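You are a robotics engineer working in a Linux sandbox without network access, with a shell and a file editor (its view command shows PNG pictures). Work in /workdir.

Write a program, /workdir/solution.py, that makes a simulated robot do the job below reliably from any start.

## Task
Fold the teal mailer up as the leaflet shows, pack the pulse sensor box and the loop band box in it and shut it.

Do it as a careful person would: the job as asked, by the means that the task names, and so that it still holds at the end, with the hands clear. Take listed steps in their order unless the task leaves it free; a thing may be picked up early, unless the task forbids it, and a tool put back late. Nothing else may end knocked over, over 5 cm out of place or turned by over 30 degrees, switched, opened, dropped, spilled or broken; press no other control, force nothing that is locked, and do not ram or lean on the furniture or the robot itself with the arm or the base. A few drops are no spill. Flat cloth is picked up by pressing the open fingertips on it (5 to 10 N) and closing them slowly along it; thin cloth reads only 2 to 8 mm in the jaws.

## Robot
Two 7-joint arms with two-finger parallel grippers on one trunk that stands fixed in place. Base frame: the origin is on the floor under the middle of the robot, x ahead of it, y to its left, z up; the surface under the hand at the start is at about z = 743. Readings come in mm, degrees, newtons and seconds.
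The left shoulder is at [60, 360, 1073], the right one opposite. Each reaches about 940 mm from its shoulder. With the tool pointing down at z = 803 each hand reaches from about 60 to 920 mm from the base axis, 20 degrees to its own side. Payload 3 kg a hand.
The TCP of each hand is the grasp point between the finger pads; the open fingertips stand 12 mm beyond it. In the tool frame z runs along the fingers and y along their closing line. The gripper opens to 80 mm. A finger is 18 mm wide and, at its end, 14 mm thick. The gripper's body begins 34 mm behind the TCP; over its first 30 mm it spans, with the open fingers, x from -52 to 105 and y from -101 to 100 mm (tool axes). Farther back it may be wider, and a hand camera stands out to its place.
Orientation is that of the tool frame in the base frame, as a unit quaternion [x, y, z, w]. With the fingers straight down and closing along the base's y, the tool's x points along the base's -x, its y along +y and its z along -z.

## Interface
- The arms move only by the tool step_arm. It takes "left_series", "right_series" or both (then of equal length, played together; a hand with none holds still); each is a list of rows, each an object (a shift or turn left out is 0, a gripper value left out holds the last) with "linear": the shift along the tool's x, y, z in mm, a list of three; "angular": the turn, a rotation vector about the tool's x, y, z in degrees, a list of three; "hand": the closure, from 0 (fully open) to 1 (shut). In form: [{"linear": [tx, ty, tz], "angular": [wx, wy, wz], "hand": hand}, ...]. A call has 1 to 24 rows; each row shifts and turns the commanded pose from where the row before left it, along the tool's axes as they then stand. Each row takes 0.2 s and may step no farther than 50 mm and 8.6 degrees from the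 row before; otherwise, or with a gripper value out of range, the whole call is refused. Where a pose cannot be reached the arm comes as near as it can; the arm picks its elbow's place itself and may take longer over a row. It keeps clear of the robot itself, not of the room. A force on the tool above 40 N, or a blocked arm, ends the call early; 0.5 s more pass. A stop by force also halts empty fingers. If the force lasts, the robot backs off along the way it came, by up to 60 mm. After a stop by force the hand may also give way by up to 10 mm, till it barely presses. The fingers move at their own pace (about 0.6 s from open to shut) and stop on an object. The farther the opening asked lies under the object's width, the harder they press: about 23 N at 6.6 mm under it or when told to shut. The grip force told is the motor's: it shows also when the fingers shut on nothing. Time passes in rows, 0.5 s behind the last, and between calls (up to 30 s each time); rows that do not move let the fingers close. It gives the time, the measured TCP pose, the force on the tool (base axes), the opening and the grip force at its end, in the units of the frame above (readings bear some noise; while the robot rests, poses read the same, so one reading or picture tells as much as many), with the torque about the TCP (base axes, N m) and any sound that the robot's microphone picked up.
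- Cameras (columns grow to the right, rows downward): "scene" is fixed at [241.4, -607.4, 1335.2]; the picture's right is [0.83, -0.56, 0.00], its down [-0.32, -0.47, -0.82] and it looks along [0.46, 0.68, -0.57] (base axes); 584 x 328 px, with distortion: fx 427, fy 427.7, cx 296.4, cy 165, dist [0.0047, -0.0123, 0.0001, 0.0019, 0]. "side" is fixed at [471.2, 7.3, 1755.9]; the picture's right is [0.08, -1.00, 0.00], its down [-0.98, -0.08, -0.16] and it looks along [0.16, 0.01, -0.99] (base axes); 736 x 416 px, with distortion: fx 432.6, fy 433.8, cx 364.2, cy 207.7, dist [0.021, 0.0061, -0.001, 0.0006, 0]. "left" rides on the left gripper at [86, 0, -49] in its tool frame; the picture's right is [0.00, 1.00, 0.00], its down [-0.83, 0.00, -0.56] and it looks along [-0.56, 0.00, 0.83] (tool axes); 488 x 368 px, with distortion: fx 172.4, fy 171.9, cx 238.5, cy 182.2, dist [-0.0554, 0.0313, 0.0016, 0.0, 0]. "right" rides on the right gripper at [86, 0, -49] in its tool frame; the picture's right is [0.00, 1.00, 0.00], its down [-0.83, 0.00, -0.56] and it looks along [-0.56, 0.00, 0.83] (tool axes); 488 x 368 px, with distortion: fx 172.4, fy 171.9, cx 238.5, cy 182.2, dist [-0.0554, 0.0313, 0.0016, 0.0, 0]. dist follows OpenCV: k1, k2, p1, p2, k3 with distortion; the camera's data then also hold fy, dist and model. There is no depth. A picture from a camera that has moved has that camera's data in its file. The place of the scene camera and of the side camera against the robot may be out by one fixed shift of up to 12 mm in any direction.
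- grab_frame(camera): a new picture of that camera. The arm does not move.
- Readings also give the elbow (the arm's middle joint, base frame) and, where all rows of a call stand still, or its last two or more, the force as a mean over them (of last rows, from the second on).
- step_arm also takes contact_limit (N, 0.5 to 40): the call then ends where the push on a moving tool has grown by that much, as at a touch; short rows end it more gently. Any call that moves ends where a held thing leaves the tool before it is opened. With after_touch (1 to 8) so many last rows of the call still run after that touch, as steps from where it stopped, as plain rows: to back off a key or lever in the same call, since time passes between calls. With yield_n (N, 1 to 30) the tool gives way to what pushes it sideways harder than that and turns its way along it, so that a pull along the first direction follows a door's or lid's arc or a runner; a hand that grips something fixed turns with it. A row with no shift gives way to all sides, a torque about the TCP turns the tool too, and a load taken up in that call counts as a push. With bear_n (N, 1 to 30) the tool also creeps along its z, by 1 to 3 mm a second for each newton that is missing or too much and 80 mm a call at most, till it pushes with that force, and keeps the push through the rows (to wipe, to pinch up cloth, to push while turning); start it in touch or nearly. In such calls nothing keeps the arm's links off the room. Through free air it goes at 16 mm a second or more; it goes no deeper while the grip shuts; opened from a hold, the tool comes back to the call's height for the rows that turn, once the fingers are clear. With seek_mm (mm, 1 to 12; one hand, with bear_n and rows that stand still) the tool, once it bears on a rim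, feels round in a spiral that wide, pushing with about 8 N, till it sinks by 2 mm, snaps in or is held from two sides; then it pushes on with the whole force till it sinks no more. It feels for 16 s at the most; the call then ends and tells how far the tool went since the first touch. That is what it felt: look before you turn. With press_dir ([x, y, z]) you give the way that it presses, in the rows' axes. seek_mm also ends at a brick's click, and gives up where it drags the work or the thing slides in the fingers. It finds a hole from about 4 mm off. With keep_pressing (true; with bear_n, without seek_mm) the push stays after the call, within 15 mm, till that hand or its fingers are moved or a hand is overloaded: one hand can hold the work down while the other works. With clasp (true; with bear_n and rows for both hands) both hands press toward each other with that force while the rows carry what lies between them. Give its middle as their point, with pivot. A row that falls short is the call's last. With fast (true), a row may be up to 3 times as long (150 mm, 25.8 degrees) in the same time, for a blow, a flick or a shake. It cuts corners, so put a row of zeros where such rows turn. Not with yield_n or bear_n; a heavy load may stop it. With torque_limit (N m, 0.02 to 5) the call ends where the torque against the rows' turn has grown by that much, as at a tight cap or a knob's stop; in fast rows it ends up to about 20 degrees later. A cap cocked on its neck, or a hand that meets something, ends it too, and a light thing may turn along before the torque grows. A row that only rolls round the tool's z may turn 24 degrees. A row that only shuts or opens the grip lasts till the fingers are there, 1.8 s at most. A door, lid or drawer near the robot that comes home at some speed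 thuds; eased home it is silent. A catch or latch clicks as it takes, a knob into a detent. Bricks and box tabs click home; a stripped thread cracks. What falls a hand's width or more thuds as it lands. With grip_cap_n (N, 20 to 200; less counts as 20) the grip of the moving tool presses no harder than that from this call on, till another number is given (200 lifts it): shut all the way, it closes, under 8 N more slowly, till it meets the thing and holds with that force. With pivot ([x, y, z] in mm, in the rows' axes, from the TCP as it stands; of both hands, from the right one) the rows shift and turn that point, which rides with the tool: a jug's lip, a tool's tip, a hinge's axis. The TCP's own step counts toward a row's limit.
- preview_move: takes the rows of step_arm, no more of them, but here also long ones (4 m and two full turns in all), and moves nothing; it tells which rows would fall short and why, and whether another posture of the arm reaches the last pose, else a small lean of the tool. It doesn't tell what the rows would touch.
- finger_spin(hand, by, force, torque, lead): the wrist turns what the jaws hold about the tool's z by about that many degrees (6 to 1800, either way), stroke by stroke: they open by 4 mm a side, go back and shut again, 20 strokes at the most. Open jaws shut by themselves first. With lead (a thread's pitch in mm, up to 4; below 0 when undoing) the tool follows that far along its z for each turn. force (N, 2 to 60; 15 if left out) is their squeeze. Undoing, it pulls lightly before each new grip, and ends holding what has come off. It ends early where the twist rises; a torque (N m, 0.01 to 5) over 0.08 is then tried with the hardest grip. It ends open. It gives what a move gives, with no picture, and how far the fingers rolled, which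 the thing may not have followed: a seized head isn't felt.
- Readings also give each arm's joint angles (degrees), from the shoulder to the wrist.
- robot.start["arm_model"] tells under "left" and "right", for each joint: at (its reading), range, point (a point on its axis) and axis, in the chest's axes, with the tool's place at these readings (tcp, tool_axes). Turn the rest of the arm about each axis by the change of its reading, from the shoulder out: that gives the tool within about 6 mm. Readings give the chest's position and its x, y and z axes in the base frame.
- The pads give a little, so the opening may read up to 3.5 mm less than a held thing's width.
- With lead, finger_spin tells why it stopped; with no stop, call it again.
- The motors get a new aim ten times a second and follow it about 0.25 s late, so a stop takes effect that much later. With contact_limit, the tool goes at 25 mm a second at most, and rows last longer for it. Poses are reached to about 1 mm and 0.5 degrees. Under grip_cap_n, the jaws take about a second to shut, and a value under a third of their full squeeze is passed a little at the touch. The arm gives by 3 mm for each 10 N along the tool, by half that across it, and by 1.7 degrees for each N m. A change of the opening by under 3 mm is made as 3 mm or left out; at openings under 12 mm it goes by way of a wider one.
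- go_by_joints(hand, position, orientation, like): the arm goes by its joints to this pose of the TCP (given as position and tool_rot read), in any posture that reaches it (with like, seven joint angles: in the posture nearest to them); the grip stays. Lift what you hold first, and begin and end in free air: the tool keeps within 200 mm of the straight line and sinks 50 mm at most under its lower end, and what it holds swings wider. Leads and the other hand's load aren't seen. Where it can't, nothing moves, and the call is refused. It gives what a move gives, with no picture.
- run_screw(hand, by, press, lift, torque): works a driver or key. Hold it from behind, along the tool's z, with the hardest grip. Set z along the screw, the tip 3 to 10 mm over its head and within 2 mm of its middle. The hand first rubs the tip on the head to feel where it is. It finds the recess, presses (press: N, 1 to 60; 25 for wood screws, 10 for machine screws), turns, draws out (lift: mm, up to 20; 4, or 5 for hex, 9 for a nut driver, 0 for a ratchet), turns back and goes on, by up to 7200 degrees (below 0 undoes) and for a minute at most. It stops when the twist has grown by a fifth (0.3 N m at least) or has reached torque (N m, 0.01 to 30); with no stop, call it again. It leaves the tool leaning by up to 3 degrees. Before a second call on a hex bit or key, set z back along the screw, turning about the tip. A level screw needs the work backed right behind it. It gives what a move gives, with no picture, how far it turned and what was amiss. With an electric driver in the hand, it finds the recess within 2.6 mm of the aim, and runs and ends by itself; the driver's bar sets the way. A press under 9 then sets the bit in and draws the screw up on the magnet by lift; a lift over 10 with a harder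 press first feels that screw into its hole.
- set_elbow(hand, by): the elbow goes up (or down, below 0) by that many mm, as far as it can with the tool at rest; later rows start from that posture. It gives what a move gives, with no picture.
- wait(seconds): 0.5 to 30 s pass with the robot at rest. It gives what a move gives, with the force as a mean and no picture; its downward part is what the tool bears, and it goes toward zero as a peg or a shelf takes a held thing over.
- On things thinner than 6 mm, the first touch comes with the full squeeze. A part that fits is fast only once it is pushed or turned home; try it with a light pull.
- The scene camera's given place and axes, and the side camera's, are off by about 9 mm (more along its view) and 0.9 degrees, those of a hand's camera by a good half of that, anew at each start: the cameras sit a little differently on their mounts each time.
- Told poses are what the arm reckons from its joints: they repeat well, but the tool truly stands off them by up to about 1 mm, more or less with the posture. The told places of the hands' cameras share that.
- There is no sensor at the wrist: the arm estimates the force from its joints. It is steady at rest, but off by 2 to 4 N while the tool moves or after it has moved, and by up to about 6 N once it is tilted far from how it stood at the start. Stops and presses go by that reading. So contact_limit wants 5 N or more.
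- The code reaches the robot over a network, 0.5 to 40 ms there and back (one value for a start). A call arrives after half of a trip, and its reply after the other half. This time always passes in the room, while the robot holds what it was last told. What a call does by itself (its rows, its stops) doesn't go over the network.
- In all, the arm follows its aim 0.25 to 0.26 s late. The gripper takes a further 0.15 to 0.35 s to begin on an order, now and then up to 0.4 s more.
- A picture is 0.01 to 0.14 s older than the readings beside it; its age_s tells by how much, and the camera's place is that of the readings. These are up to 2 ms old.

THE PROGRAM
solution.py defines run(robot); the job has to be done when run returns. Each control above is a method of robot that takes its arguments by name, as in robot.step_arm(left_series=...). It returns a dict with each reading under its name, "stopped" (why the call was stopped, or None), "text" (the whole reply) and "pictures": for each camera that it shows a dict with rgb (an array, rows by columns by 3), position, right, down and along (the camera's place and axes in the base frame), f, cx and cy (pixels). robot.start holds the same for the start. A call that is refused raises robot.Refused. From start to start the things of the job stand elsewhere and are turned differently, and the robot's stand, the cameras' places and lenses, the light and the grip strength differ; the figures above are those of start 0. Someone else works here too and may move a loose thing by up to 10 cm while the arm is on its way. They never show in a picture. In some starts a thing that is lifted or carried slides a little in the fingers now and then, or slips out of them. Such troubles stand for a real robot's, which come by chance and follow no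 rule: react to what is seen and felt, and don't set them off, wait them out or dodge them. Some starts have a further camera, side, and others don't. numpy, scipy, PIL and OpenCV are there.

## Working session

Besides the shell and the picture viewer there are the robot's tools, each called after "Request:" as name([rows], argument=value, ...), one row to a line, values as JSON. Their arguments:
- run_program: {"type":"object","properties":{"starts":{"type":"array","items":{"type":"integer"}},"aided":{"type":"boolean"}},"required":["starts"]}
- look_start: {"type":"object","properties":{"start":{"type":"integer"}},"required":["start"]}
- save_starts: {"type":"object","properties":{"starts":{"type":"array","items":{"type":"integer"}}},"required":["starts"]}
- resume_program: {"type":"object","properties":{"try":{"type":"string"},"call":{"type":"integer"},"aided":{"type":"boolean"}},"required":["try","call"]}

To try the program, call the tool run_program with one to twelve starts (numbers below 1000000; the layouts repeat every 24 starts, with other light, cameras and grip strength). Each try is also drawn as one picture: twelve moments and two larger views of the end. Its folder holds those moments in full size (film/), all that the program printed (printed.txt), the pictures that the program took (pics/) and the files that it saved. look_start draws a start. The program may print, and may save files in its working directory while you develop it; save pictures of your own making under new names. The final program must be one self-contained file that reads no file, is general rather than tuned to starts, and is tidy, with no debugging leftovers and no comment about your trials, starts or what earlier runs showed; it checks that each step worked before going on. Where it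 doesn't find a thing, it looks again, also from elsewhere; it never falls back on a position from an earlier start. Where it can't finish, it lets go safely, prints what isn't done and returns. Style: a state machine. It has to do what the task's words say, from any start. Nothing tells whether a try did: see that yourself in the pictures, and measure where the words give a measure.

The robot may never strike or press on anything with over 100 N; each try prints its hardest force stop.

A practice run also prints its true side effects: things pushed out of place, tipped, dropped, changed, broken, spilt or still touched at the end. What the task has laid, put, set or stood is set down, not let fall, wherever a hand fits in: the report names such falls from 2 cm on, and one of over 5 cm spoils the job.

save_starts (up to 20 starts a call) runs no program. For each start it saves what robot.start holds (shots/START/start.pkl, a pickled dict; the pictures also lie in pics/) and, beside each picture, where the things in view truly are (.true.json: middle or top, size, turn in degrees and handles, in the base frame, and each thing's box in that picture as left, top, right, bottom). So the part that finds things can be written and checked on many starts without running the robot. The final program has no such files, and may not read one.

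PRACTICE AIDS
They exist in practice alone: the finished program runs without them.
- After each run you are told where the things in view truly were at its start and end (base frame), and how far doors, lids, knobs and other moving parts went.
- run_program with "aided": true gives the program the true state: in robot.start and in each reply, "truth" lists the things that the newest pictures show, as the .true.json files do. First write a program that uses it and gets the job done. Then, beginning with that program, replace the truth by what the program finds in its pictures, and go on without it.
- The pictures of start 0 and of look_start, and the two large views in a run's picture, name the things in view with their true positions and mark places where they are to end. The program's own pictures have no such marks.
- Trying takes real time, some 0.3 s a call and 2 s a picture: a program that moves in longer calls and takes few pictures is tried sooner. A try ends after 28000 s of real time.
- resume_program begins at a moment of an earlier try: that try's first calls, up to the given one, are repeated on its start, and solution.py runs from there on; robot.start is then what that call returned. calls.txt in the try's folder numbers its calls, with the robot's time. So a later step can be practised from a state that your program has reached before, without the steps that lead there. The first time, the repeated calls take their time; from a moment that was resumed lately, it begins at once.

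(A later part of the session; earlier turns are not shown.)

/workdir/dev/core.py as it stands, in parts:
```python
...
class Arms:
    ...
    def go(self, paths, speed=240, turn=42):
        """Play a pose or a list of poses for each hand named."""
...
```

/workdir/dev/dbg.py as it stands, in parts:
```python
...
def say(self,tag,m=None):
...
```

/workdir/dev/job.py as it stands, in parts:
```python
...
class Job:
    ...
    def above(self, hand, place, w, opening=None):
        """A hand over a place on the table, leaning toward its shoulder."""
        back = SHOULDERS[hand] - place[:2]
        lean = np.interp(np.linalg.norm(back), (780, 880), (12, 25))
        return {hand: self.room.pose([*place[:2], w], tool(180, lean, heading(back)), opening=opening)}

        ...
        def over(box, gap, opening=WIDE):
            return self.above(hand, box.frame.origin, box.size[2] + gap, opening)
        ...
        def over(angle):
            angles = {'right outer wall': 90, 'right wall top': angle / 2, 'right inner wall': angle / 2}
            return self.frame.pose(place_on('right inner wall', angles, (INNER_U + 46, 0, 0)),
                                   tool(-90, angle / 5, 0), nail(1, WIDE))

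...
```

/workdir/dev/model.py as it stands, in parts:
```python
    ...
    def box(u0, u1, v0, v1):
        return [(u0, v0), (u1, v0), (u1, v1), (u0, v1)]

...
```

```bash
cd /workdir && cat dev/eyes.py
```

```text
class View:
    """A picture of a hand's camera. The mount, which all pictures of that camera share, tells by
    how much the camera is shifted and turned from its told place."""

    def __init__(self, picture, hand, opening, mount):
        self.rgb = np.asarray(picture['rgb'], np.float32)
        self.position = np.array(picture['position'], float)
        self.axes = np.array([picture[key] for key in ('right', 'down', 'along')], float)
        self.focus = np.array([picture['f'], picture.get('fy', picture['f'])])
        self.centre = np.array([picture['cx'], picture['cy']])
        self.dist = picture.get('dist', np.zeros(5))
        self.mount = mount
        self.clear = self.beside_hand(hand, opening)
        self.tint = self.rgb[..., 1] - self.rgb[..., 0]
        red, green, blue = np.moveaxis(np.log(cv2.GaussianBlur(self.rgb, (0, 0), 0.6) + 4), -1, 0)
        self.redness, self.yellowness = red - green, green - blue
        self.teal = np.where(closed(-self.redness) > 0.35, 1, -1).astype(np.float32) * self.clear
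        # A cut edge in front of other card shows as a thin line that is not teal.
        self.seams = (1 - np.maximum(self.tint, 0) / np.maximum(closed(self.tint), 1) - 0.08) * (self.teal > 0)

    def beside_hand(self, hand, opening):
        """1 for the pixels that the hand itself does not cover."""
        xy = (np.indices(self.rgb.shape[1::-1]).T - self.centre) / self.focus
        rays = (xy @ self.axes[:2] + self.axes[2]) @ hand.R
        eye = (self.position - hand.p) @ hand.R
        _, y, z = np.moveaxis(eye + rays * (10 - eye[0]) / np.minimum(rays[..., :1], -1e-3), -1, 0)
        finger = (z < TIP + 5) & (abs(y) > 0.38 * opening - 2) & (abs(y) < opening / 2 + 26 - z / 2)
        return 1 - (finger | (z < -29)).astype(np.float32)

    def pixels(self, points):
        d = ((points - self.position) @ self.axes.T - self.mount[:3]) @ rot(self.mount[3:], 1)
        depth = np.maximum(d[..., 2], 1e-3)
        x, y = d[..., 0] / depth, d[..., 1] / depth
        k1, k2, p1, p2, k3 = self.dist
        r2 = np.minimum(x * x + y * y, 3.5)
        gain = 1 + r2 * (k1 + r2 * (k2 + r2 * k3))
        bent = np.stack([x * gain + 2 * p1 * x * y + p2 * (r2 + 2 * x * x),
                         y * gain + 2 * p2 * x * y + p1 * (r2 + 2 * y * y)], -1)
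        return np.clip(bent, -9, 9) * self.focus + self.centre

    def sample(self, image, points):
        return pick(image, self.pixels(points))


def pick(image, pixels):
    return cv2.remap(image, pixels.astype(np.float32), None, cv2.INTER_LINEAR)


def closed(image):
    return cv2.morphologyEx(image, cv2.MORPH_CLOSE, np.ones((5, 5)))


def unit(vectors):
    return vectors / (np.linalg.norm(vectors, axis=-1, keepdims=True) + 1e-9)


def within(panel, points):
    """Which points of the flat blank lie on a panel."""
    sides = np.roll(panel.outline, 1, 0) - panel.outline
    normals = sides[:, ::-1] * (1, -1)
    beyond = points[..., :2] @ normals.T > (panel.outline * normals).sum(1)
    return beyond.all(-1) | ~beyond.any(-1)


def edge_marks():
    """Points along the panels' cut edges and creases: panel number, place, outward direction, whether on a crease."""
    marks = []
    for k, panel in enumerate(PANELS.values()):
        for a, b in zip(panel.outline, np.roll(panel.outline, 1, 0)):
            outward = unit((b - a)[::-1] * (1, -1))
            outward *= np.sign(outward @ (a - panel.outline.mean(0)))
            for p in np.linspace(a, b, 2 + int(np.linalg.norm(b - a) / MARK_STEP))[1:-1]:
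                beyond = [name for name, other in PANELS.items() if within(other, p + outward)]
                if beyond in ([], [panel.parent]):
                    marks.append((k, (*p, CARD / 2), (*outward, 0), bool(beyond)))
    return [np.array(column) for column in zip(*marks)]


MARK_STEP = 5
MARKS = edge_marks()


class Mailer:
    """The mailer at some place and with some angles of its creases, to be compared with pictures."""

    def __init__(self, frame, angles):
        self.frame, self.angles = frame, angles
        places = fold(angles)
        self.R = np.array([frame.R @ places[name][0] for name in PANELS])
        self.t = frame.world([places[name][1] for name in PANELS])

    def bent(self, angles):
        return Mailer(self.frame, {**self.angles, **angles})

    def world(self, panels, points):
        return np.einsum('nij,nj->ni', self.R[panels], points) + self.t[panels]

    def visible_edges(self, view):
        """The marks that a camera sees, with their pixels and their outward directions in the picture."""
        panels, points, outward, crease = MARKS
        eyes = np.einsum('kji,kj->ki', self.R, view.position - self.t)
        sight, along = eyes[panels] - points, np.cross(outward, (0, 0, 1))
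        rim = unit(np.cross(along, sight))
        points = points + CARD / 2 * np.where(crease[:, None], rim * np.sign((rim * outward).sum(1))[:, None],
                                              np.sign(sight) * (0, 0, 1))
        world = self.world(panels, points)
        facing = dict(zip(PANELS, eyes[:, 2] > CARD / 2))
        seen = ~crease | np.array([facing[name] != facing.get(PANELS[name].parent) for name in PANELS])[panels]
        for k, panel in enumerate(PANELS.values()):
            local = (world - self.t[k]) @ self.R[k]
            part = ([[0.2], [CARD - 0.2]] - local[:, 2]) / (eyes[k, 2] - local[:, 2])
            covers = (part > 0.003) & (part < 1) & within(panel, local + part[..., None] * (eyes[k] - local))
            seen &= ~covers.any(0) | (panels == k)
        pixels, ahead, aside = (view.pixels(self.world(panels, points + d)) for d in (0, along, outward))
        normals = unit((ahead - pixels)[:, ::-1] * (1, -1))
        normals *= np.sign((normals * (aside - pixels)).sum(1))[:, None]
        seen &= pick(view.clear, pixels + np.multiply.outer((-4, 0, 4), normals)).min(0) == 1
        return seen, points[seen], pixels[seen], normals[seen]

    def match_edges(self, view, reach):
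        """For the visible marks: where within reach the teal ends most sharply, and how sharply (0 to 1)."""
        marks, points, pixels, normals = self.visible_edges(view)
        panels = MARKS[0][marks]
        if not len(panels):
            return panels, points, pixels, normals, np.zeros(0)
        offsets = np.arange(-2 * reach - 1, 2 * reach + 1.1, 0.25)
        profiles = sum(pick(view.tint, (pixels + k * normals[:, ::-1] * (1, -1))[:, None] + offsets[:, None] * normals[:, None])
                       for k in (-1, 0, 1)) / 3
        drops = profiles[:, :-6] - profiles[:, 6:]
        peaks = (drops[:, 1:-1] >= drops[:, :-2]) & (drops[:, 1:-1] >= drops[:, 2:])
        sharp = peaks * np.clip(2 * drops[:, 1:-1] / np.maximum(profiles[:, 1:-7], 30) - 0.15, 0, 1)
        sharp *= (profiles[:, :-8] > 12) * np.exp(-(offsets[4:-4] / reach) ** 2 / 2)
        return panels, points, pixels + offsets[4:-4][sharp.argmax(1), None] * normals, normals, sharp.max(1)

    def silhouette(self, view):
        mask = np.zeros(view.teal.shape, np.uint8)
        for R, t, panel in zip(self.R, self.t, PANELS.values()):
            corners = view.pixels(panel.outline @ R[:, :2].T + t + R[:, 2] * CARD / 2)
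            cv2.fillConvexPoly(mask, np.round(corners * 16).astype(np.int32), 1, shift=4)
        return mask > 0

    def seams(self, view):
        """The pixels near which the cut edges that face a camera lie."""
        marks = self.visible_edges(view)[0]
        panels, points, outward, crease = (column[marks] for column in MARKS)
        world = self.world(panels, points)
        shown = ~crease & ((unit(view.position - world) * (self.world(panels, points + outward) - world)).sum(1) > 0.1)
        mask = np.zeros(view.teal.shape, np.uint8)
        mask[tuple(np.round(view.pixels(world[shown])).astype(int).T[::-1])] = 1
        return cv2.dilate(mask, None) > 0

    def score(self, views):
        """How well the pictures bear this shape out."""
        return sum(view.teal[self.silhouette(view)].sum() + 4 * view.seams[self.seams(view)].sum() for view in views)

    def agreement(self, views):
        """The share of the visible edges that the pictures show in their places."""
        sharp = np.concatenate([self.match_edges(view, 1)[-1] for view in views])
        return (sharp > 0.3).sum() / max(len(sharp), 100)

    def sought(self, views, reach, turn):
        """The same shape at the place nearby where it covers the most teal."""
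        panels, points, outward, _ = (column[::3] for column in MARKS)
        body = self.frame.local(self.world(panels, points - outward * np.resize((2, 6, 12, 24), (len(panels), 1))))
        frame = self.frame
        for reach, stride, turn, notch in ((reach, 16, turn, 8), (16, 4, 8, 2)):
            shifts = np.mgrid[-reach:reach + 1:stride, -reach:reach + 1:stride, 0:1].reshape(3, -1).T
            options = []
            for twist in range(-turn, turn + 1, notch):
                points = Frame(*frame.origin, frame.yaw + twist).world(body) + shifts[:, None]
                gain = sum(view.sample(view.teal, points).mean(1) for view in views)
                gain -= 3e-4 * (np.linalg.norm(shifts, axis=1) + 2 * abs(twist))
                options.append((gain.max(), *(frame.origin + shifts[gain.argmax()]), wrap(frame.yaw + twist)))
            frame = Frame(*max(options)[1:])
        return Mailer(frame, self.angles)

    def refined(self, views, reaches, creases=(), mounts=()):
        """The shape nearby whose edges fit the pictures best. The creases and mounts given are adjusted too."""
        start = np.concatenate([self.frame.origin, [self.frame.yaw], [self.angles[name] for name in creases], *mounts])
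        play = np.array([20, 20, 10 * bool(mounts), 10] + [3] * len(creases) + [5, 5, 5, .6, .6, .6] * len(mounts))
        free = np.diag(play)[play > 0]

        def shape(change):
            place, angles, *shifts = np.split(start + change @ free, [4, 4 + len(creases), 10 + len(creases)])
            for mount, shift in zip(mounts, shifts):
                mount[:] = shift
            return Mailer(Frame(*place), {**self.angles, **dict(zip(creases, angles))})

        def misfit(change):
            mailer = shape(change)
            return np.concatenate([((view.pixels(mailer.world(panels, points)) - found) * normals).sum(1)
                                   for view, (panels, points, found, normals, _) in zip(views, matches)])

        change, nudges = np.zeros(len(free)), np.eye(len(free))
        for reach in reaches:
            matches = [shape(change).match_edges(view, reach) for view in views]
            miss = misfit(change)
            slopes = np.array([misfit(change + 0.01 * nudge) - miss for nudge in nudges]) / 0.01
            weights = np.concatenate([match[-1] for match in matches]) ** 2 / (reach ** 2 + 4 * miss ** 2)
            change -= np.linalg.solve(slopes * weights @ slopes.T + nudges, slopes * weights @ miss + change)
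        return shape(change)

    def followed(self, views, meant, loose):
        """The mailer as the pictures show it after a step that was meant to bring some of its loose creases to given angles."""
        def best(options):
            return max(options, key=lambda option: option.score(views))

        options = []
        for guess in [self.bent(meant), self][:1 + bool(meant)]:
            mailer = best(start.refined(views, (8, 6, 4, 3, 2), {'back wall'} & {*loose})
                          for start in (guess, guess.sought(views, 112, 40)))
            for name in meant:
                low, high = sorted((self.angles[name], meant[name]))
                mailer = best([mailer] + [mailer.bent({name: angle}) for angle in np.arange(low - 10, high + 9, 4)])
            options.append(mailer.refined(views, (3, 2, 1.5, 1, 1), loose))
        return best(options)


def table_edge(views, z):
    """The table's front edge as its x at y = 0 and its slope."""
    xs, ys = np.arange(300, 900, 2.), np.arange(-500, 501, 5.)
    grid = np.stack(np.broadcast_arrays(xs[:, None], ys, z), -1)
    votes = 0
    for view in views:
        top = cv2.GaussianBlur(view.sample(view.rgb, grid), (0, 0), 1)
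        r, g, b = np.moveaxis(np.log(top + 4), -1, 0)
        warm = (r - b > 0.15) & (r > 4)
        ref = [np.median(c[150:][warm[150:]]) for c in (r - g, g - b, g)]
        table = (abs(r - g - ref[0]) < .08) & (abs(g - b - ref[1]) < .1) & (abs(g - ref[2]) < .35)
        off = ~table & (g - r < .25) & (view.sample(view.clear, grid) == 1)
        votes = votes + (np.roll(table, -2, 0) & np.roll(table, -6, 0) & np.roll(off, 2, 0) & np.roll(off, 6, 0))
    votes = cv2.GaussianBlur(votes.astype(np.float32), (0, 0), 1)
    return max((votes[np.round((x + k * ys - 300) / 2).astype(int), np.arange(len(ys))].sum(), x, k)
               for x in range(380, 640) for k in np.arange(-.15, .15, .005))[1:]


def box_colour(view, name):
    """The pixels that have the colour of a box: dark red for the pulse sensor, orange for the loop band."""
    redness, yellowness = (hue - np.median(hue[(view.teal < 0) & (view.yellowness > 0)])
                           for hue in (view.redness, view.yellowness))
    return ((redness > 0.3) & (view.rgb[..., 0] > 30) & ((yellowness > 0.15) == (name == 'loop band box'))) * view.clear


def box_outline(view, name):
    """The pixels round a box with its white label, or None if the picture does not show it."""
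    coloured = box_colour(view, name).astype(np.uint8)
    count, labels, stats, _ = cv2.connectedComponentsWithStats(cv2.morphologyEx(coloured, cv2.MORPH_OPEN, None))
    if count < 2 or stats[1:, cv2.CC_STAT_AREA].max() < 30:
        return None
    patch = labels == 1 + stats[1:, cv2.CC_STAT_AREA].argmax()
    radius = cv2.minEnclosingCircle(cv2.findNonZero(patch.astype(np.uint8)))[1]
    away = cv2.distanceTransform((~patch).astype(np.uint8), cv2.DIST_L2, 3) / radius
    blue = cv2.GaussianBlur(view.rgb[..., 2], (0, 0), 0.7)
    white = (blue > 1.25 * np.percentile(blue[(away > 1) & (away < 1.8)], 70)) & (view.teal < 0)
    _, labels = cv2.connectedComponents(closed((coloured | white) & (away < 1.1)))
    return cv2.convexHull(cv2.findNonZero((labels == labels[patch][0]).astype(np.uint8)))[:, 0]


def fit_box(view, name, z):
    """A box that lies at this height, flat or on its long side, or None."""
    outline = box_outline(view, name)
    if outline is None:
        return None
    directions = np.array([(cos(a), sin(a)) for a in range(0, 360, 10)]).T
    extents = (outline @ directions).max(0) + 0.5
    ray = (outline.mean(0) - view.centre) / view.focus @ view.axes[:2] + view.axes[2]
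    if ray[2] > -0.2:
        return None
    x, y, _ = view.position + ray * (z + 10 - view.position[2]) / ray[2]
    length, width, height = BOXES[name]
    boxes = []
    for size, doubt in (((length, width, height), 1), ((length, height, width), 2)):
        corners = (np.indices((2, 2, 2)).reshape(3, -1).T - (0.5, 0.5, 0)) * size
        for yaw in (0, 60, 120):
            fit = least_squares(lambda p: (view.pixels(Frame(p[0], p[1], z, p[2]).world(corners)) @ directions).max(0) - extents,
                                (x, y, yaw), loss='soft_l1', max_nfev=25)
            boxes.append(Box(Frame(*fit.x[:2], z, wrap(fit.x[2], 180)), size,
                             doubt * abs(fit.fun).mean() / np.ptp(outline, axis=0).max()))
    return min(boxes, key=lambda box: box.misfit)
```

```bash
cd /workdir && dev/rep job.py <<'E'
        self.go(over(box, 0, 0), speed=8)
        self.say('on box')
        self.go(self.above(hand, spot, box.size[2]), speed=40)
=====
        self.go(over(box, -1, 0), speed=8)
        self.say('on box')
        self.go(self.above(hand, spot, box.size[2] - 1), speed=40)
E
dev/mk
```

```text
(no output)
```

Request:
run_program(starts=[28,49,67,60], aided=true)

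```text
start 28: the program ran to its end; ended at 201 s after 119 calls; force stops 1, the hardest at 40 N; side effects: none; picture: runs/066_start28/film.png
truly, at the start (base frame, mm): teal mailer middle [632.0, 12.0, 749.0], turned -169.0 degrees; pulse sensor box middle [602.0, 292.0, 757.0], turned 21.0 degrees; teal mailer inside top [633.0, 8.0, 751.0], turned -169.0 degrees; loop band box middle [477.0, -303.0, 756.0], turned 57.0 degrees; teal mailer front wall middle [615.0, 97.0, 749.0], turned to 0.0 degrees (shut 90.0, open 0.0); teal mailer left front ear middle [733.0, 120.0, 749.0], turned to -0.0 degrees (shut 90.0, open 0.0); teal mailer right lid wing middle [559.0, -179.0, 749.0], turned to 0.0 degrees (shut 90.0, open 0.0); teal mailer right front ear middle [498.0, 73.0, 749.0], turned to -0.0 degrees (shut 90.0, open 0.0); teal mailer tuck flap middle [682.0, -237.0, 749.0], turned to -0.0 degrees (shut 90.0, open 0.0); teal mailer lid middle [666.0, -157.0, 749.0], turned to -0.0 degrees (shut 90.0, open 0.0); teal mailer right back ear middle [531.0, -95.0, 749.0], turned to 0.0 degrees (shut 90.0, open 0.0); teal mailer back wall middle [649.0, -73.0, 749.0], turned to -0.0 degrees (shut 90.0, open 0.0); teal mailer left outer wall middle [759.0, 37.0, 749.0], turned to -0.0 degrees (shut 90.0, open 0.0); teal mailer right outer wall middle [506.0, -13.0, 749.0], turned to -0.0 degrees (shut 90.0, open 0.0); teal mailer left wall top middle [792.0, 44.0, 749.0], turned to 0.0 degrees (shut 90.0, open 0.0); teal mailer right wall top middle [473.0, -20.0, 749.0], turned to -0.0 degrees (shut 90.0, open 0.0)
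truly, at the end (base frame, mm): teal mailer middle [518.0, -70.0, 749.0], turned -97.0 degrees; pulse sensor box middle [585.0, 342.0, 757.0], turned 21.0 degrees; teal mailer inside top [522.0, -70.0, 751.0], turned -97.0 degrees; loop band box middle [490.0, -452.0, 756.0], turned 57.0 degrees; teal mailer right inner wall middle [496.0, -264.0, 749.0], turned to 0.1 degrees (shut 90.0, open 0.0); teal mailer left front ear middle [455.0, 58.0, 770.0], turned to -1.0 degrees (shut 90.0, open 0.0); teal mailer right wall top middle [500.0, -231.0, 749.0], turned to -0.1 degrees (shut 90.0, open 0.0); teal mailer left inner wall middle [541.0, 125.0, 749.0], turned to 0.0 degrees (shut 90.0, open 0.0); teal mailer right front ear middle [428.0, -180.0, 770.0], turned to 0.0 degrees (shut 90.0, open 0.0); teal mailer left wall top middle [537.0, 92.0, 749.0], turned to 0.1 degrees (shut 90.0, open 0.0); teal mailer right outer wall middle [504.0, -198.0, 749.0], turned to 0.0 degrees (shut 90.0, open 0.0); teal mailer left outer wall middle [533.0, 59.0, 749.0], turned to 0.0 degrees (shut 90.0, open 0.0); teal mailer right back ear middle [586.0, -198.0, 763.0], turned to 0.0 degrees (shut 90.0, open 0.0); teal mailer left back ear middle [613.0, 40.0, 764.0], turned to 1.0 degrees (shut 90.0, open 0.0); teal mailer right lid wing middle [664.0, -196.0, 805.0], turned to 0.0 degrees (shut 90.0, open 0.0); teal mailer front wall middle [441.0, -61.0, 771.0], turned to 45.5 degrees (shut 90.0, open 0.0)
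truly, parts that move: teal mailer front wall turns from 90 (shut) to 0 (open) degrees: 0 at the start, -3.3 to 94.9 on the way, 45.5 at the end; teal mailer left front ear turns from 90 (shut) to 0 (open) degrees: -0 at the start, -7.5 to 1.9 on the way, -1 at the end; teal mailer right lid wing turns from 90 (shut) to 0 (open) degrees: 0 at the start, 0 to 0 on the way, 0 at the end; teal mailer right front ear turns from 90 (shut) to 0 (open) degrees: -0 at the start, -0 to -0 on the way, 0 at the end; teal mailer tuck flap turns from 90 (shut) to 0 (open) degrees: -0 at the start, -0 to 0.9 on the way, 0.9 at the end; teal mailer lid turns from 90 (shut) to 0 (open) degrees: -0 at the start, -0 to 11.5 on the way, 0.7 at the end; teal mailer right back ear turns from 90 (shut) to 0 (open) degrees: 0 at the start, 0 to 0 on the way, 0 at the end; teal mailer back wall turns from 90 (shut) to 0 (open) degrees: -0 at the start, -0.4 to 71.2 on the way, 28.1 at the end

start 49: the program ran to its end; ended at 885 s after 373 calls; force stops 1, the hardest at 40 N; side effects: none; picture: runs/066_start49/film.png
truly, at the start (base frame, mm): teal mailer middle [687.0, -41.0, 744.0], turned 126.0 degrees; pulse sensor box middle [689.0, 348.0, 752.0], turned 80.0 degrees; teal mailer inside top [684.0, -43.0, 746.0], turned 126.0 degrees; loop band box middle [747.0, -369.0, 751.0], turned 164.0 degrees; teal mailer left lid wing middle [611.0, -231.0, 744.0], turned to 0.0 degrees (shut 90.0, open 0.0); teal mailer tuck flap middle [481.0, -190.0, 744.0], turned to -0.0 degrees (shut 90.0, open 0.0); teal mailer left back ear middle [688.0, -188.0, 744.0], turned to 0.0 degrees (shut 90.0, open 0.0); teal mailer lid middle [547.0, -142.0, 744.0],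 turned to -0.0 degrees (shut 90.0, open 0.0); teal mailer back wall middle [616.0, -92.0, 744.0], turned to -0.0 degrees (shut 90.0, open 0.0); teal mailer left wall top middle [783.0, -172.0, 744.0], turned to 0.0 degrees (shut 90.0, open 0.0); teal mailer left outer wall middle [763.0, -145.0, 744.0], turned to -0.0 degrees (shut 90.0, open 0.0); teal mailer left inner wall middle [802.0, -199.0, 744.0], turned to 0.0 degrees (shut 90.0, open 0.0); teal mailer right lid wing middle [482.0, -54.0, 744.0], turned to 0.0 degrees (shut 90.0, open 0.0); teal mailer right back ear middle [547.0, 6.0, 744.0], turned to 0.0 degrees (shut 90.0, open 0.0); teal mailer left front ear middle [827.0, -87.0, 744.0], turned to -0.0 degrees (shut 90.0, open 0.0)
truly, at the end (base frame, mm): teal mailer middle [611.0, -71.0, 744.0], turned -92.0 degrees; pulse sensor box middle [615.0, -36.0, 755.0], turned -2.0 degrees; teal mailer inside top [615.0, -71.0, 746.0], turned -92.0 degrees; loop band box middle [613.0, -104.0, 754.0], turned 179.0 degrees; teal mailer right wall top middle [608.0, -166.0, 806.0], turned to 87.2 degrees (shut 90.0, open 0.0); teal mailer left wall top middle [613.0, 24.0, 806.0], turned to 89.0 degrees (shut 90.0, open 0.0); teal mailer right front ear middle [576.0, -165.0, 774.0], turned to 89.5 degrees (shut 90.0, open 0.0); teal mailer left front ear middle [582.0, 25.0, 774.0], turned to 89.5 degrees (shut 90.0, open 0.0); teal mailer right outer wall middle [608.0, -169.0, 775.0], turned to 89.6 degrees (shut 90.0, open 0.0); teal mailer right inner wall middle [608.0, -162.0, 776.0], turned to 92.1 degrees (shut 90.0, open 0.0); teal mailer left outer wall middle [613.0, 28.0, 775.0], turned to 89.5 degrees (shut 90.0, open 0.0); teal mailer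 right lid wing middle [609.0, -153.0, 781.0], turned to 103.3 degrees (shut 90.0, open 0.0); teal mailer left inner wall middle [613.0, 20.0, 776.0], turned to 90.3 degrees (shut 90.0, open 0.0); teal mailer left lid wing middle [614.0, 11.0, 781.0], turned to 103.3 degrees (shut 90.0, open 0.0); teal mailer right back ear middle [639.0, -167.0, 773.0], turned to 89.5 degrees (shut 90.0, open 0.0); teal mailer left back ear middle [644.0, 23.0, 773.0], turned to 89.5 degrees (shut 90.0, open 0.0)
truly, parts that move: teal mailer left lid wing turns from 90 (shut) to 0 (open) degrees: 0 at the start, 0 to 172 on the way, 103.3 at the end; teal mailer tuck flap turns from 90 (shut) to 0 (open) degrees: -0 at the start, -0 to 110.9 on the way, 88.1 at the end; teal mailer left back ear turns from 90 (shut) to 0 (open) degrees: 0 at the start, -42.3 to 144.1 on the way, 89.5 at the end; teal mailer lid turns from 90 (shut) to 0 (open) degrees: -0 at the start, -2.1 to 91.5 on the way, 91.5 at the end; teal mailer back wall turns from 90 (shut) to 0 (open) degrees: -0 at the start, -2.6 to 151.5 on the way, 90.9 at the end; teal mailer left wall top turns from 90 (shut) to 0 (open) degrees: 0 at the start, -0.2 to 90.1 on the way, 89 at the end; teal mailer left outer wall turns from 90 (shut) to 0 (open) degrees: -0 at the start, -2.1 to 90.4 on the way, 89.5 at the end; teal mailer left inner wall turns from 90 (shut) to 0 (open) degrees: 0 at the start, 0 to 104.2 on the way, 90.3 at the end

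start 67: the program ran to its end; ended at 830 s after 346 calls; force stops 0; side effects: none; picture: runs/066_start67/film.png
truly, at the start (base frame, mm): teal mailer middle [642.0, 18.0, 747.0], turned -168.0 degrees; pulse sensor box middle [686.0, 291.0, 754.0], turned 79.0 degrees; teal mailer inside top [642.0, 14.0, 748.0], turned -168.0 degrees; loop band box middle [543.0, -333.0, 754.0], turned -40.0 degrees; teal mailer front wall middle [623.0, 102.0, 747.0], turned to 0.0 degrees (shut 90.0, open 0.0); teal mailer left front ear middle [740.0, 127.0, 747.0], turned to -0.0 degrees (shut 90.0, open 0.0); teal mailer tuck flap middle [696.0, -231.0, 747.0], turned to -0.0 degrees (shut 90.0, open 0.0); teal mailer right front ear middle [506.0, 75.0, 747.0], turned to -0.0 degrees (shut 90.0, open 0.0); teal mailer right lid wing middle [572.0, -175.0, 747.0], turned to 0.0 degrees (shut 90.0, open 0.0); teal mailer left outer wall middle [767.0, 45.0, 747.0], turned to -0.0 degrees (shut 90.0, open 0.0); teal mailer lid middle [679.0, -151.0, 747.0], turned to -0.0 degrees (shut 90.0, open 0.0); teal mailer left wall top middle [801.0, 53.0, 747.0], turned to 0.0 degrees (shut 90.0, open 0.0); teal mailer left inner wall middle [833.0, 60.0, 747.0], turned to 0.0 degrees (shut 90.0, open 0.0); teal mailer right outer wall middle [516.0, -10.0, 747.0], turned to -0.0 degrees (shut 90.0, open 0.0); teal mailer right back ear middle [543.0, -92.0, 747.0], turned to 0.0 degrees (shut 90.0, open 0.0); teal mailer back wall middle [660.0, -68.0, 747.0], turned to -0.0 degrees (shut 90.0, open 0.0)
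truly, at the end (base frame, mm): teal mailer middle [561.0, -69.0, 747.0], turned -95.0 degrees; teal mailer inside top [565.0, -69.0, 748.0], turned -95.0 degrees; loop band box middle [562.0, -104.0, 757.0], turned -5.0 degrees; teal mailer right wall top middle [553.0, -164.0, 808.0], turned to 88.9 degrees (shut 90.0, open 0.0); teal mailer right front ear middle [521.0, -161.0, 776.0], turned to 89.5 degrees (shut 90.0, open 0.0); teal mailer left front ear middle [537.0, 29.0, 776.0], turned to 89.5 degrees (shut 90.0, open 0.0); teal mailer left wall top middle [568.0, 26.0, 808.0], turned to 88.3 degrees (shut 90.0, open 0.0); teal mailer right outer wall middle [553.0, -167.0, 777.0], turned to 89.5 degrees (shut 90.0, open 0.0); teal mailer right inner wall middle [553.0, -160.0, 778.0], turned to 90.5 degrees (shut 90.0, open 0.0); teal mailer right lid wing middle [555.0, -151.0, 783.0], turned to 100.6 degrees (shut 90.0, open 0.0); teal mailer left outer wall middle [569.0, 30.0, 777.0], turned to 89.5 degrees (shut 90.0, open 0.0); teal mailer left inner wall middle [568.0, 22.0, 778.0], turned to 91.0 degrees (shut 90.0, open 0.0); teal mailer left lid wing middle [568.0, 14.0, 783.0], turned to 100.5 degrees (shut 90.0, open 0.0); teal mailer right back ear middle [584.0, -166.0, 775.0], turned to 89.5 degrees (shut 90.0, open 0.0); teal mailer left back ear middle [599.0, 24.0, 775.0], turned to 89.5 degrees (shut 90.0, open 0.0); teal mailer front wall middle [504.0, -64.0, 777.0], turned to 89.3 degrees (shut 90.0, open 0.0)
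truly, parts that move: teal mailer front wall turns from 90 (shut) to 0 (open) degrees: 0 at the start, -4.9 to 152.1 on the way, 89.3 at the end; teal mailer left front ear turns from 90 (shut) to 0 (open) degrees: -0 at the start, -43.8 to 143.5 on the way, 89.5 at the end; teal mailer tuck flap turns from 90 (shut) to 0 (open) degrees: -0 at the start, -0 to 109.3 on the way, 88.1 at the end; teal mailer right front ear turns from 90 (shut) to 0 (open) degrees: -0 at the start, -43.8 to 142.6 on the way, 89.5 at the end; teal mailer right lid wing turns from 90 (shut) to 0 (open) degrees: 0 at the start, 0 to 169.3 on the way, 100.6 at the end; teal mailer left outer wall turns from 90 (shut) to 0 (open) degrees: -0 at the start, -2.1 to 90.4 on the way, 89.5 at the end; teal mailer lid turns from 90 (shut) to 0 (open) degrees: -0 at the start, -4.2 to 91.5 on the way, 91.5 at the end; teal mailer left wall top turns from 90 (shut) to 0 (open) degrees: 0 at the start, -0.2 to 95 on the way, 88.3 at the end

start 60: the program ran to its end; ended at 852 s after 357 calls; force stops 1, the hardest at 40 N; side effects: none; picture: runs/066_start60/film.png
truly, at the start (base frame, mm): teal mailer middle [642.0, -112.0, 741.0], turned -10.0 degrees; pulse sensor box middle [695.0, 257.0, 749.0], turned 115.0 degrees; teal mailer inside top [642.0, -108.0, 743.0], turned -10.0 degrees; loop band box middle [662.0, -365.0, 748.0], turned -122.0 degrees; teal mailer left lid wing middle [563.0, 78.0, 741.0], turned to 0.0 degrees (shut 90.0, open 0.0); teal mailer tuck flap middle [685.0, 139.0, 741.0], turned to -0.0 degrees (shut 90.0, open 0.0); teal mailer lid middle [671.0, 58.0, 741.0], turned to -0.0 degrees (shut 90.0, open 0.0); teal mailer left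 back ear middle [538.0, -7.0, 741.0], turned to 0.0 degrees (shut 90.0, open 0.0); teal mailer back wall middle [656.0, -26.0, 741.0], turned to -0.0 degrees (shut 90.0, open 0.0); teal mailer right lid wing middle [779.0, 40.0, 741.0], turned to 0.0 degrees (shut 90.0, open 0.0); teal mailer front wall middle [627.0, -197.0, 741.0], turned to 0.0 degrees (shut 90.0, open 0.0); teal mailer left front ear middle [509.0, -176.0, 741.0], turned to -0.0 degrees (shut 90.0, open 0.0); teal mailer left outer wall middle [515.0, -90.0, 741.0], turned to -0.0 degrees (shut 90.0, open 0.0); teal mailer left wall top middle [481.0, -84.0, 741.0], turned to -0.0 degrees (shut 90.0, open 0.0); teal mailer left inner wall middle [448.0, -78.0, 741.0], turned to -0.0 degrees (shut 90.0, open 0.0); teal mailer right front ear middle [745.0, -216.0, 741.0], turned to -0.0 degrees (shut 90.0, open 0.0)
truly, at the end (base frame, mm): teal mailer middle [559.0, -74.0, 741.0], turned -91.0 degrees; pulse sensor box middle [563.0, -40.0, 752.0], turned 179.0 degrees; teal mailer inside top [563.0, -74.0, 743.0], turned -91.0 degrees; loop band box middle [562.0, -110.0, 751.0], turned 179.0 degrees; teal mailer right wall top middle [557.0, -169.0, 803.0], turned to 88.1 degrees (shut 90.0, open 0.0); teal mailer left wall top middle [561.0, 21.0, 803.0], turned to 88.0 degrees (shut 90.0, open 0.0); teal mailer right front ear middle [525.0, -169.0, 771.0], turned to 89.5 degrees (shut 90.0, open 0.0); teal mailer left front ear middle [529.0, 22.0, 771.0], turned to 89.5 degrees (shut 90.0, open 0.0); teal mailer right outer wall middle [557.0, -173.0, 772.0], turned to 89.5 degrees (shut 90.0, open 0.0); teal mailer left outer wall middle [561.0, 24.0, 772.0], turned to 89.5 degrees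 (shut 90.0, open 0.0); teal mailer right inner wall middle [557.0, -166.0, 773.0], turned to 91.2 degrees (shut 90.0, open 0.0); teal mailer left inner wall middle [561.0, 17.0, 773.0], turned to 91.3 degrees (shut 90.0, open 0.0); teal mailer right lid wing middle [558.0, -156.0, 778.0], turned to 102.2 degrees (shut 90.0, open 0.0); teal mailer left lid wing middle [562.0, 8.0, 778.0], turned to 102.1 degrees (shut 90.0, open 0.0); teal mailer right back ear middle [588.0, -170.0, 770.0], turned to 89.5 degrees (shut 90.0, open 0.0); teal mailer left back ear middle [592.0, 20.0, 770.0], turned to 89.5 degrees (shut 90.0, open 0.0)
truly, parts that move: teal mailer left lid wing turns from 90 (shut) to 0 (open) degrees: 0 at the start, 0 to 170.5 on the way, 102.1 at the end; teal mailer tuck flap turns from 90 (shut) to 0 (open) degrees: -0 at the start, -0 to 107.6 on the way, 88.1 at the end; teal mailer lid turns from 90 (shut) to 0 (open) degrees: -0 at the start, -4.4 to 91.5 on the way, 91.5 at the end; teal mailer left back ear turns from 90 (shut) to 0 (open) degrees: 0 at the start, -52 to 141.8 on the way, 89.5 at the end; teal mailer back wall turns from 90 (shut) to 0 (open) degrees: -0 at the start, -1.3 to 154.1 on the way, 90.9 at the end; teal mailer right lid wing turns from 90 (shut) to 0 (open) degrees: 0 at the start, 0 to 171 on the way, 102.2 at the end; teal mailer front wall turns from 90 (shut) to 0 (open) degrees: 0 at the start, -4.3 to 152.4 on the way, 89.3 at the end; teal mailer left front ear turns from 90 (shut) to 0 (open) degrees: -0 at the start, -45 to 143.7 on the way, 89.5 at the end
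```

```bash
cd /workdir; dev/sumlog; grep -c tight runs/066*/log.txt; tail -40 runs/066_start28/log.txt | cut -c1-220
```

```text
# 066_start28 clear_spacex3 arrangex4 raise_frontx5 | agree>=0.76 err [ 0.1 -1.5] max [1.2 1.9 0.6]
     ! 81 stopped in row 2 (left hand): the force on the tool passed its limit at 40 N (the readings are from after the stop); the commanded pose is now the measured one
     ! 101 the right forearm leant on something, up to 28 N | stopped in row 5 (right hand): the arm was blocked (forearm on something outside); the commanded pose is now th
   101 =TROUBLE | moved 0,7,-0 y1 t0 | F46 B28
     in raise_front:self.look() > look:self.views = self.look_across(v, w) [ 44.   1. -29. 149.  61.  44.  13.] [-100.   31.   88.  152.    6.   39.   35.]
   Trouble with raising the front wall: a move ended early: stopped in row 5 (right hand): the arm was blocked (forearm on something outside); the commanded pose is now the 
     ! 102 the right forearm leant on something, up to 11 N
     ! 103 the right forearm leant on something, up to 20 N | stopped in row 2 (right hand): the arm was blocked; the commanded pose is now the measured one
     ! 104 the right forearm leant on something, up to 16 N | stopped in row 1 (right hand): the arm was blocked; the commanded pose is now the measured one
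     ! 106 the right forearm leant on something, up to 28 N | stopped in row 5 (right hand): the arm was blocked (forearm on something outside); the commanded pose is now th
# 066_start49 clear_spacex2 arrangex6 | agree>=0.6 err [-0.7  0.1] max [1.8 2.1 0.6]
     ! 92 stopped in row 5 (left hand): the force on the tool passed its limit at 40 N (the readings are from after the stop); the commanded pose is now the measured one
   The mailer is folded, packed and shut.
# 066_start60 clear_spacex3 arrangex4 | agree>=0.61 err [ 0.  -0.2] max [1.5 2.5 0.6]
     ! 80 stopped in row 7 (left hand): the force on the tool passed its limit at 40 N (the readings are from after the stop); the commanded pose is now the measured one
   The mailer is folded, packed and shut.
# 066_start67 clear_spacex3 arrangex3 | agree>=0.69 err [ 0.3 -0.5] max [1.5 2.7 0.5]
   The mailer is folded, packed and shut.
runs/066_start28/log.txt:0
runs/066_start49/log.txt:5
runs/066_start60/log.txt:0
runs/066_start67/log.txt:0
71 == raise_back t=110 | moved 0,2,-0 y-1 t0 | 
  ~ 74 teal mailer [517. -70. 749.] -> [514. -70. 770.] hand 121 last seen 74
74 tilted llag 0.2,0.5,2.1 | moved 1,-1,21 y-1 t12 | F-3
79 held llag -0.2,0.7,4.0 | moved -0,-2,-0 y-1 t0 | F1 B7 L6
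  ! 81 stopped in row 2 (left hand): the force on the tool passed its limit at 40 N (the readings are from after the stop); the commanded pose is now the measured one
82 up rlag 0.2,0.3,-0.9 | moved 1,-2,-0 y-1 t0 | B71 L11
84 == raise_back t=142 llag -0.1,-0.8,-2.4 | moved 1,-2,-0 y-1 t0 | B28
89 see 0.76 at [511.3 -68.6 747.1] -98.1 err -1.2 -1.8 y-0.1  : B28 L1
89 == raise_front t=148 | moved 1,2,-0 y0 t0 | B29
97 turned llag 0.1,1.0,4.5 rlag 0.2,0.5,2.2 rgrip 13.7/4N | moved 0,8,-0 y1 t0 | F95 lf-8
99 == raise_front t=176 llag -0.0,-1.4,-0.3 rlag 1.1,0.8,0.4 | moved 0,7,-0 y1 t0 | F46 B28
  ! 101 the right forearm leant on something, up to 28 N | stopped in row 5 (right hand): the arm was blocked (forearm on something outside); the commanded pose is now the measured one
101 =TROUBLE | moved 0,7,-0 y1 t0 | F46 B28
  in raise_front:self.look() > look:self.views = self.look_across(v, w) [ 44.   1. -29. 149.  61.  44.  13.] [-100.   31.   88.  152.    6.   39.   35.]
Trouble with raising the front wall: a move ended early: stopped in row 5 (right hand): the arm was blocked (forearm on something outside); the commanded pose is now the measured one
  ! 102 the right forearm leant on something, up to 11 N
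  ! 103 the right forearm leant on something, up to 20 N | stopped in row 2 (right hand): the arm was blocked; the commanded pose is now the measured one
  ! 104 the right forearm leant on something, up to 16 N | stopped in row 1 (right hand): the arm was blocked; the commanded pose is now the measured one
104 == raise_front t=184 | moved 0,7,-0 y1 t0 | F46 B28
  ! 106 the right forearm leant on something, up to 28 N | stopped in row 5 (right hand): the arm was blocked (forearm on something outside); the commanded pose is now the measured one
106 =TROUBLE | moved 0,7,-0 y1 t0 | F46 B28
  in raise_front:self.look() > look:self.views = self.look_across(v, w) [ 42.   1. -27. 149.  61.  44.  14.] [-100.   31.   88.  152.    7.   39.   35.]
Trouble with raising the front wall: a move ended early: stopped in row 5 (right hand): the arm was blocked (forearm on something outside); the commanded pose is now the measured one
  ! 107 the right forearm leant on something, up to 10 N
  ! 108 the right forearm leant on something, up to 29 N | stopped in row 2 (right hand): the arm was blocked; the commanded pose is now the measured one
  ! 109 the right forearm leant on something, up to 6 N
109 == raise_front t=190 rlag 1.3,0.1,-0.2 | moved 0,7,-0 y1 t0 | F46 B28
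  ! 111 the right forearm leant on something, up to 25 N | stopped in row 5 (right hand): the arm was blocked (forearm on something outside); the commanded pose is now the measured one
111 =TROUBLE | moved 0,7,-0 y1 t0 | F46 B28
  in raise_front:self.look() > look:self.views = self.look_across(v, w) [ 40.   1. -26. 149.  62.  44.  13.] [-100.   29.   89.  152.   11.   40.   32.]
Trouble with raising the front wall: a move ended early: stopped in row 5 (right hand): the arm was blocked (forearm on something outside); the commanded pose is now the measured one
114 == raise_front t=196 | moved 0,7,-0 y1 t0 | F46 B28
  ! 116 the right forearm leant on something, up to 23 N | stopped in row 6 (right hand): the arm was blocked (forearm on something outside); the commanded pose is now the measured one
116 =TROUBLE | moved 0,7,-0 y1 t0 | F46 B28
  in raise_front:self.look() > look:self.views = self.look_across(v, w) [ 37.   1. -23. 149.  66.  48.  13.] [-100.   31.   88.  152.   14.   41.   34.]
Trouble with raising the front wall: a move ended early: stopped in row 6 (right hand): the arm was blocked (forearm on something outside); the commanded pose is now the measured one
  ! 117 the right forearm leant on something, up to 13 N
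  ! 118 the right forearm leant on something, up to 28 N | stopped in row 2 (right hand): the arm was blocked (forearm on something outside); the commanded pose is now the measured one
  ! 119 the right forearm leant on something, up to 14 N | stopped in row 1 (right hand): the arm was blocked; the commanded pose is now the measured one
Not done: raising the front wall; standing the front wall up; standing the back wall up; bending the ears; folding the ears in; raising the sides; rolling the sides in; packing the boxes; folding the lid's wings; shuttin
```

View /workdir/runs/066_start28/film.png

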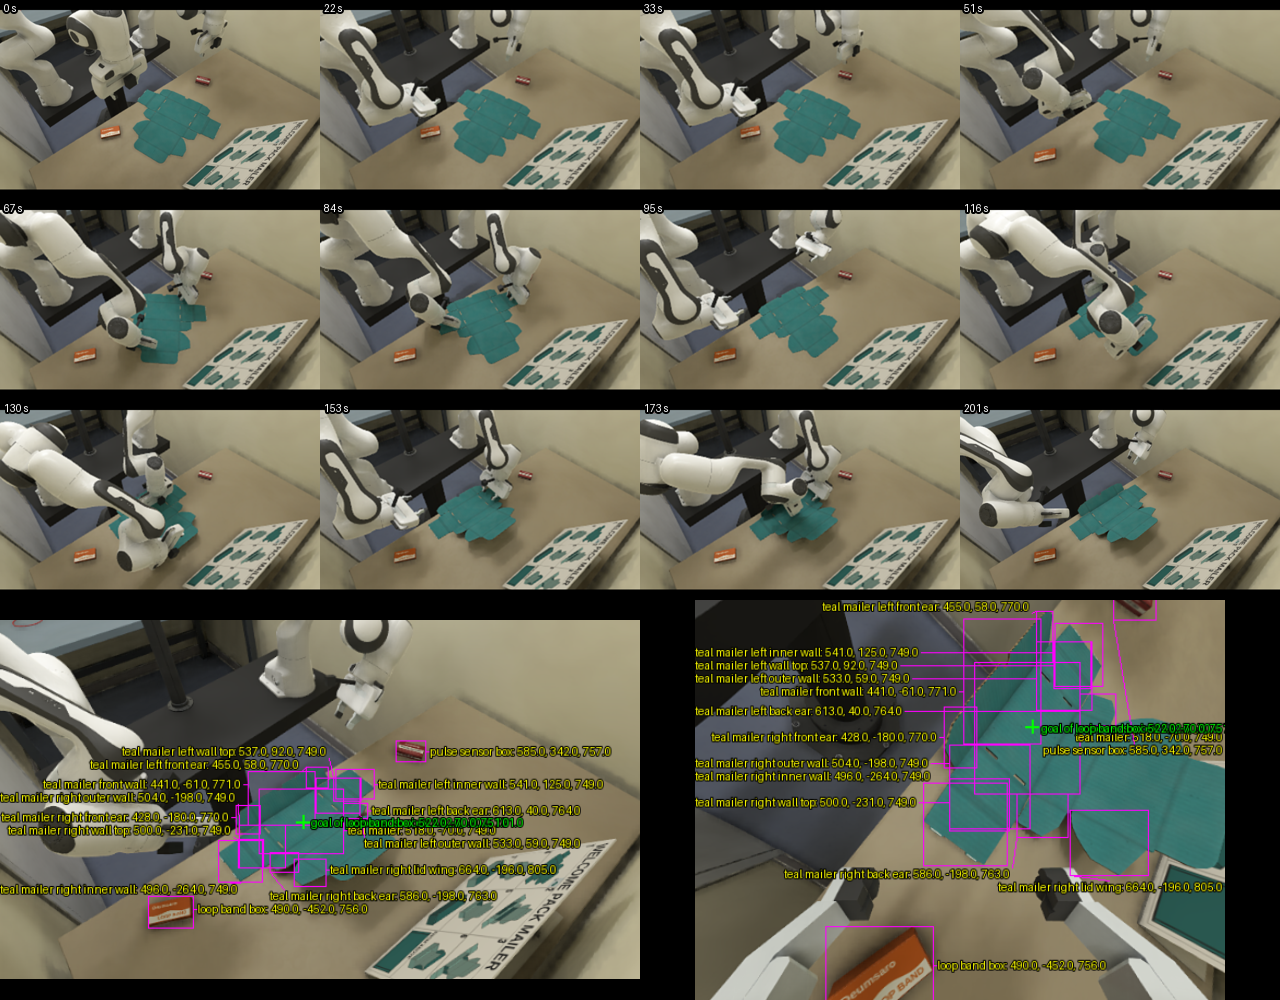

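```bash
cd /workdir && grep tight runs/066_start49/log.txt | cut -c1-150; ls runs/066_start28 | head -50; head -5 runs/066_start28/calls.txt | cut -c1-300; cat dev/dry.py
```

```text
  tight 0 left [ -6. -48. -36. 164. -29.  62. -17.] [-134.9, 386.1, 1334.0]
  tight 1 left [ -6. -48. -36. 164. -29.  62. -17.] [-134.9, 386.1, 1334.0]
  tight 46 right [ 8. 80. -7. 34. 27. 75. 63.] [384.0, -324.1, 1048.0]
  tight 57 right [12. 71. -8. 51. 29. 67. 61.] [379.8, -301.1, 1099.1]
  tight 87 right [ -0.  71.  17.  55.  52.  46. -16.] [385.2, -338.0, 1099.2]
calls.txt
film
film.png
log.txt
mem_arrange.pkl
mem_arrange2.pkl
mem_arrange3.pkl
mem_arrange4.pkl
mem_clear_space.pkl
mem_clear_space2.pkl
mem_clear_space3.pkl
mem_raise_back.pkl
mem_raise_back2.pkl
mem_raise_front.pkl
mem_raise_front2.pkl
mem_raise_front3.pkl
mem_raise_front4.pkl
mem_raise_front5.pkl
mem_survey.pkl
pics
pics.pkl
printed.txt
solution.py
1 1.3 s step_arm
2 2.9 s step_arm
3 4.0 s wait
4 4.0 s grab_frame
5 4.0 s grab_frame
import os,sys,pickle,base64,builtins
C={}; exec(open('/workdir/dev/chk.py').read(),C); sdf=C['sdf']
os.makedirs('/tmp/dry',exist_ok=True); os.chdir('/tmp/dry')
exec(open('/workdir/solution.py').read())
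st=pickle.load(open('/workdir/shots/0/start.pkl','rb')); m=pickle.loads(base64.b64decode(MEM))
g=np.mgrid[-60:115:7,-105:106:7,-300:16:7].reshape(3,-1).T*1.; d=np.min(list(sdf(g,60).values()),0); HP=g[(d<=0)&(d>-7)]
def fk(M,q):
    R=np.eye(3); t=np.zeros(3); ax=[]; pt=[]
    for a,p,dq in zip(M['axis'],M['point'],q-np.array(M['at'])):
        ax.append(R@a); pt.append(R@p+t); r=rot(a,dq); t=t+R@(p-r@np.array(p)); R=R@r
    p=R@M['tcp']+t; return p+[0,0,1073],R@np.array(M['tool_axes']).T,np.vstack([np.cross(ax,p-np.array(pt)).T/200,np.array(ax).T])
def ik(M,q,p,R):
    lo,hi=np.array(M['range']).T
    for i in range(40):
        P,Q,J=fk(M,q); e=np.r_[(p-P)/200,Rotation.from_matrix(R@Q.T).as_rotvec()]
        if i and np.linalg.norm(e)<.002: break
        W=np.ones(7)
        for _ in range(2):
            Ji=(J*W).T@np.linalg.inv((J*W)@(J*W).T+1e-3*np.eye(6)); dq=np.degrees(Ji@e)
            W=W*~(((q>=hi)&(dq>0))|((q<=lo)&(dq<0)))
        if i==0: dq+=(np.eye(7)-np.linalg.pinv(J)@J)@(.1*(np.array(M['at'])-q)*[1,0,1,0,.3,0,0])
        q=np.clip(q+dq*min(1,15/abs(dq).max()),lo,hi)
    return q,np.linalg.norm(e)*200
class Fake:
    Refused=ValueError
    def __init__(s):
        s.P={h:list(m['aim'][h][:2]) for h in HANDS}; s.o={h:80 for h in HANDS}; s.q={h:np.array(st['arm_model'][h]['at']) for h in HANDS}; s.t=0; s.start=s.reply()
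        for h in HANDS:
            P,Q,_=fk(st['arm_model'][h],s.q[h]); a,b=step(Pose(P,Q),Pose(*s.P[h]))
            if b[2]*SIDE[h]>110: b=b*(1-360/np.linalg.norm(b))
            for k in np.linspace(0,1,20): s.q[h],e=ik(st['arm_model'][h],s.q[h],P+Q@a*k,Q@rot(b,k))
    def reply(s):
        r=dict(text='',stopped=None,clock=s.t,pictures=st['pictures'],arm_model=st['arm_model'])
        for h in HANDS: r.update({h+'_position':s.P[h][0],h+'_tool_rot':Rotation.from_matrix(s.P[h][1]).as_quat(),h+'_gripper_width':s.o[h],h+'_grip_force':0,h+'_force':[0,0,0],h+'_joint angles':s.q[h]})
        return r
    def grab_frame(s,camera): return s.reply()
    def wait(s,seconds): s.t+=seconds; return s.reply()
    def step_arm(s,**k):
        S={h:k[h+'_series'] for h in HANDS if h+'_series' in k}; n=len(next(iter(S.values()))); s.t+=n*.2+.5; near=99; bad=None; hit={}
        fr=sys._getframe()
        while fr and not isinstance(fr.f_locals.get('self'),Job): fr=fr.f_back
        J=fr.f_locals['self']; ANGS={**J.angles,**eval(os.environ.get('A','{}'))}
        for i in range(n):
            for h in S:
                r=S[h][i]; assert np.linalg.norm(r['linear'])<=50 and np.linalg.norm(r['angular'])<=8.6
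                s.P[h]=[s.P[h][0]+s.P[h][1]@r['linear'],s.P[h][1]@rot(r['angular'],1)]; s.o[h]=80*(1-r.get('hand',1-s.o[h]/80))
                s.q[h],e=ik(st['arm_model'][h],s.q[h],*s.P[h])
                for kk,d in C['clear'](ANGS,Pose(J.frame.local(s.P[h][0]),J.frame.R.T@s.P[h][1]),s.o[h]).items():
                    if d<4 and not(kk[0]=='finger' and kk[1].split()[-1] in('floor','top')) and d<hit.get(h[0]+kk[0]+'-'+AB.get(kk[1],kk[1]),9): hit[h[0]+kk[0]+'-'+AB.get(kk[1],kk[1])]=round(d)
                if e>2 and (not bad or e>bad[0]): bad=(round(e),h,i,s.q[h].round())
            (p,R),(P,Q)=s.P['left'],s.P['right']; near=min(near,min(d.min() for d in sdf((HP@R.T+p-P)@Q,s.o['right']).values()))
        f=[f'{x.name}:{x.line[:60]}' for x in traceback.extract_stack()] ; fr=sys._getframe()
        while fr and not isinstance(fr.f_locals.get('self'),Job): fr=fr.f_back
        hit=' '.join(f'{a}:{b}' for a,b in hit.items() if a[0]=='r' or len(S)==1 or 'each' not in SRC[fr.f_lineno-1])
        if near<15 or bad or hit: builtins.print(fr.f_code.co_name,SRC[fr.f_lineno-1].strip().replace('self.','')[:50],f'| near {near:.0f}'*int(near<15),bad or '','|',hit)
        return s.reply()
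SRC=open('/workdir/solution.py').read().split('\n')
run(Fake()); L=open('log.txt').read(); builtins.print(L[L.find('Traceback'):] if 'Traceback' in L or 'Error' in L else '\n'.join(l[:90] for l in L.split('\n') if '==' in l or 'Trouble' in l)[-120:])
```

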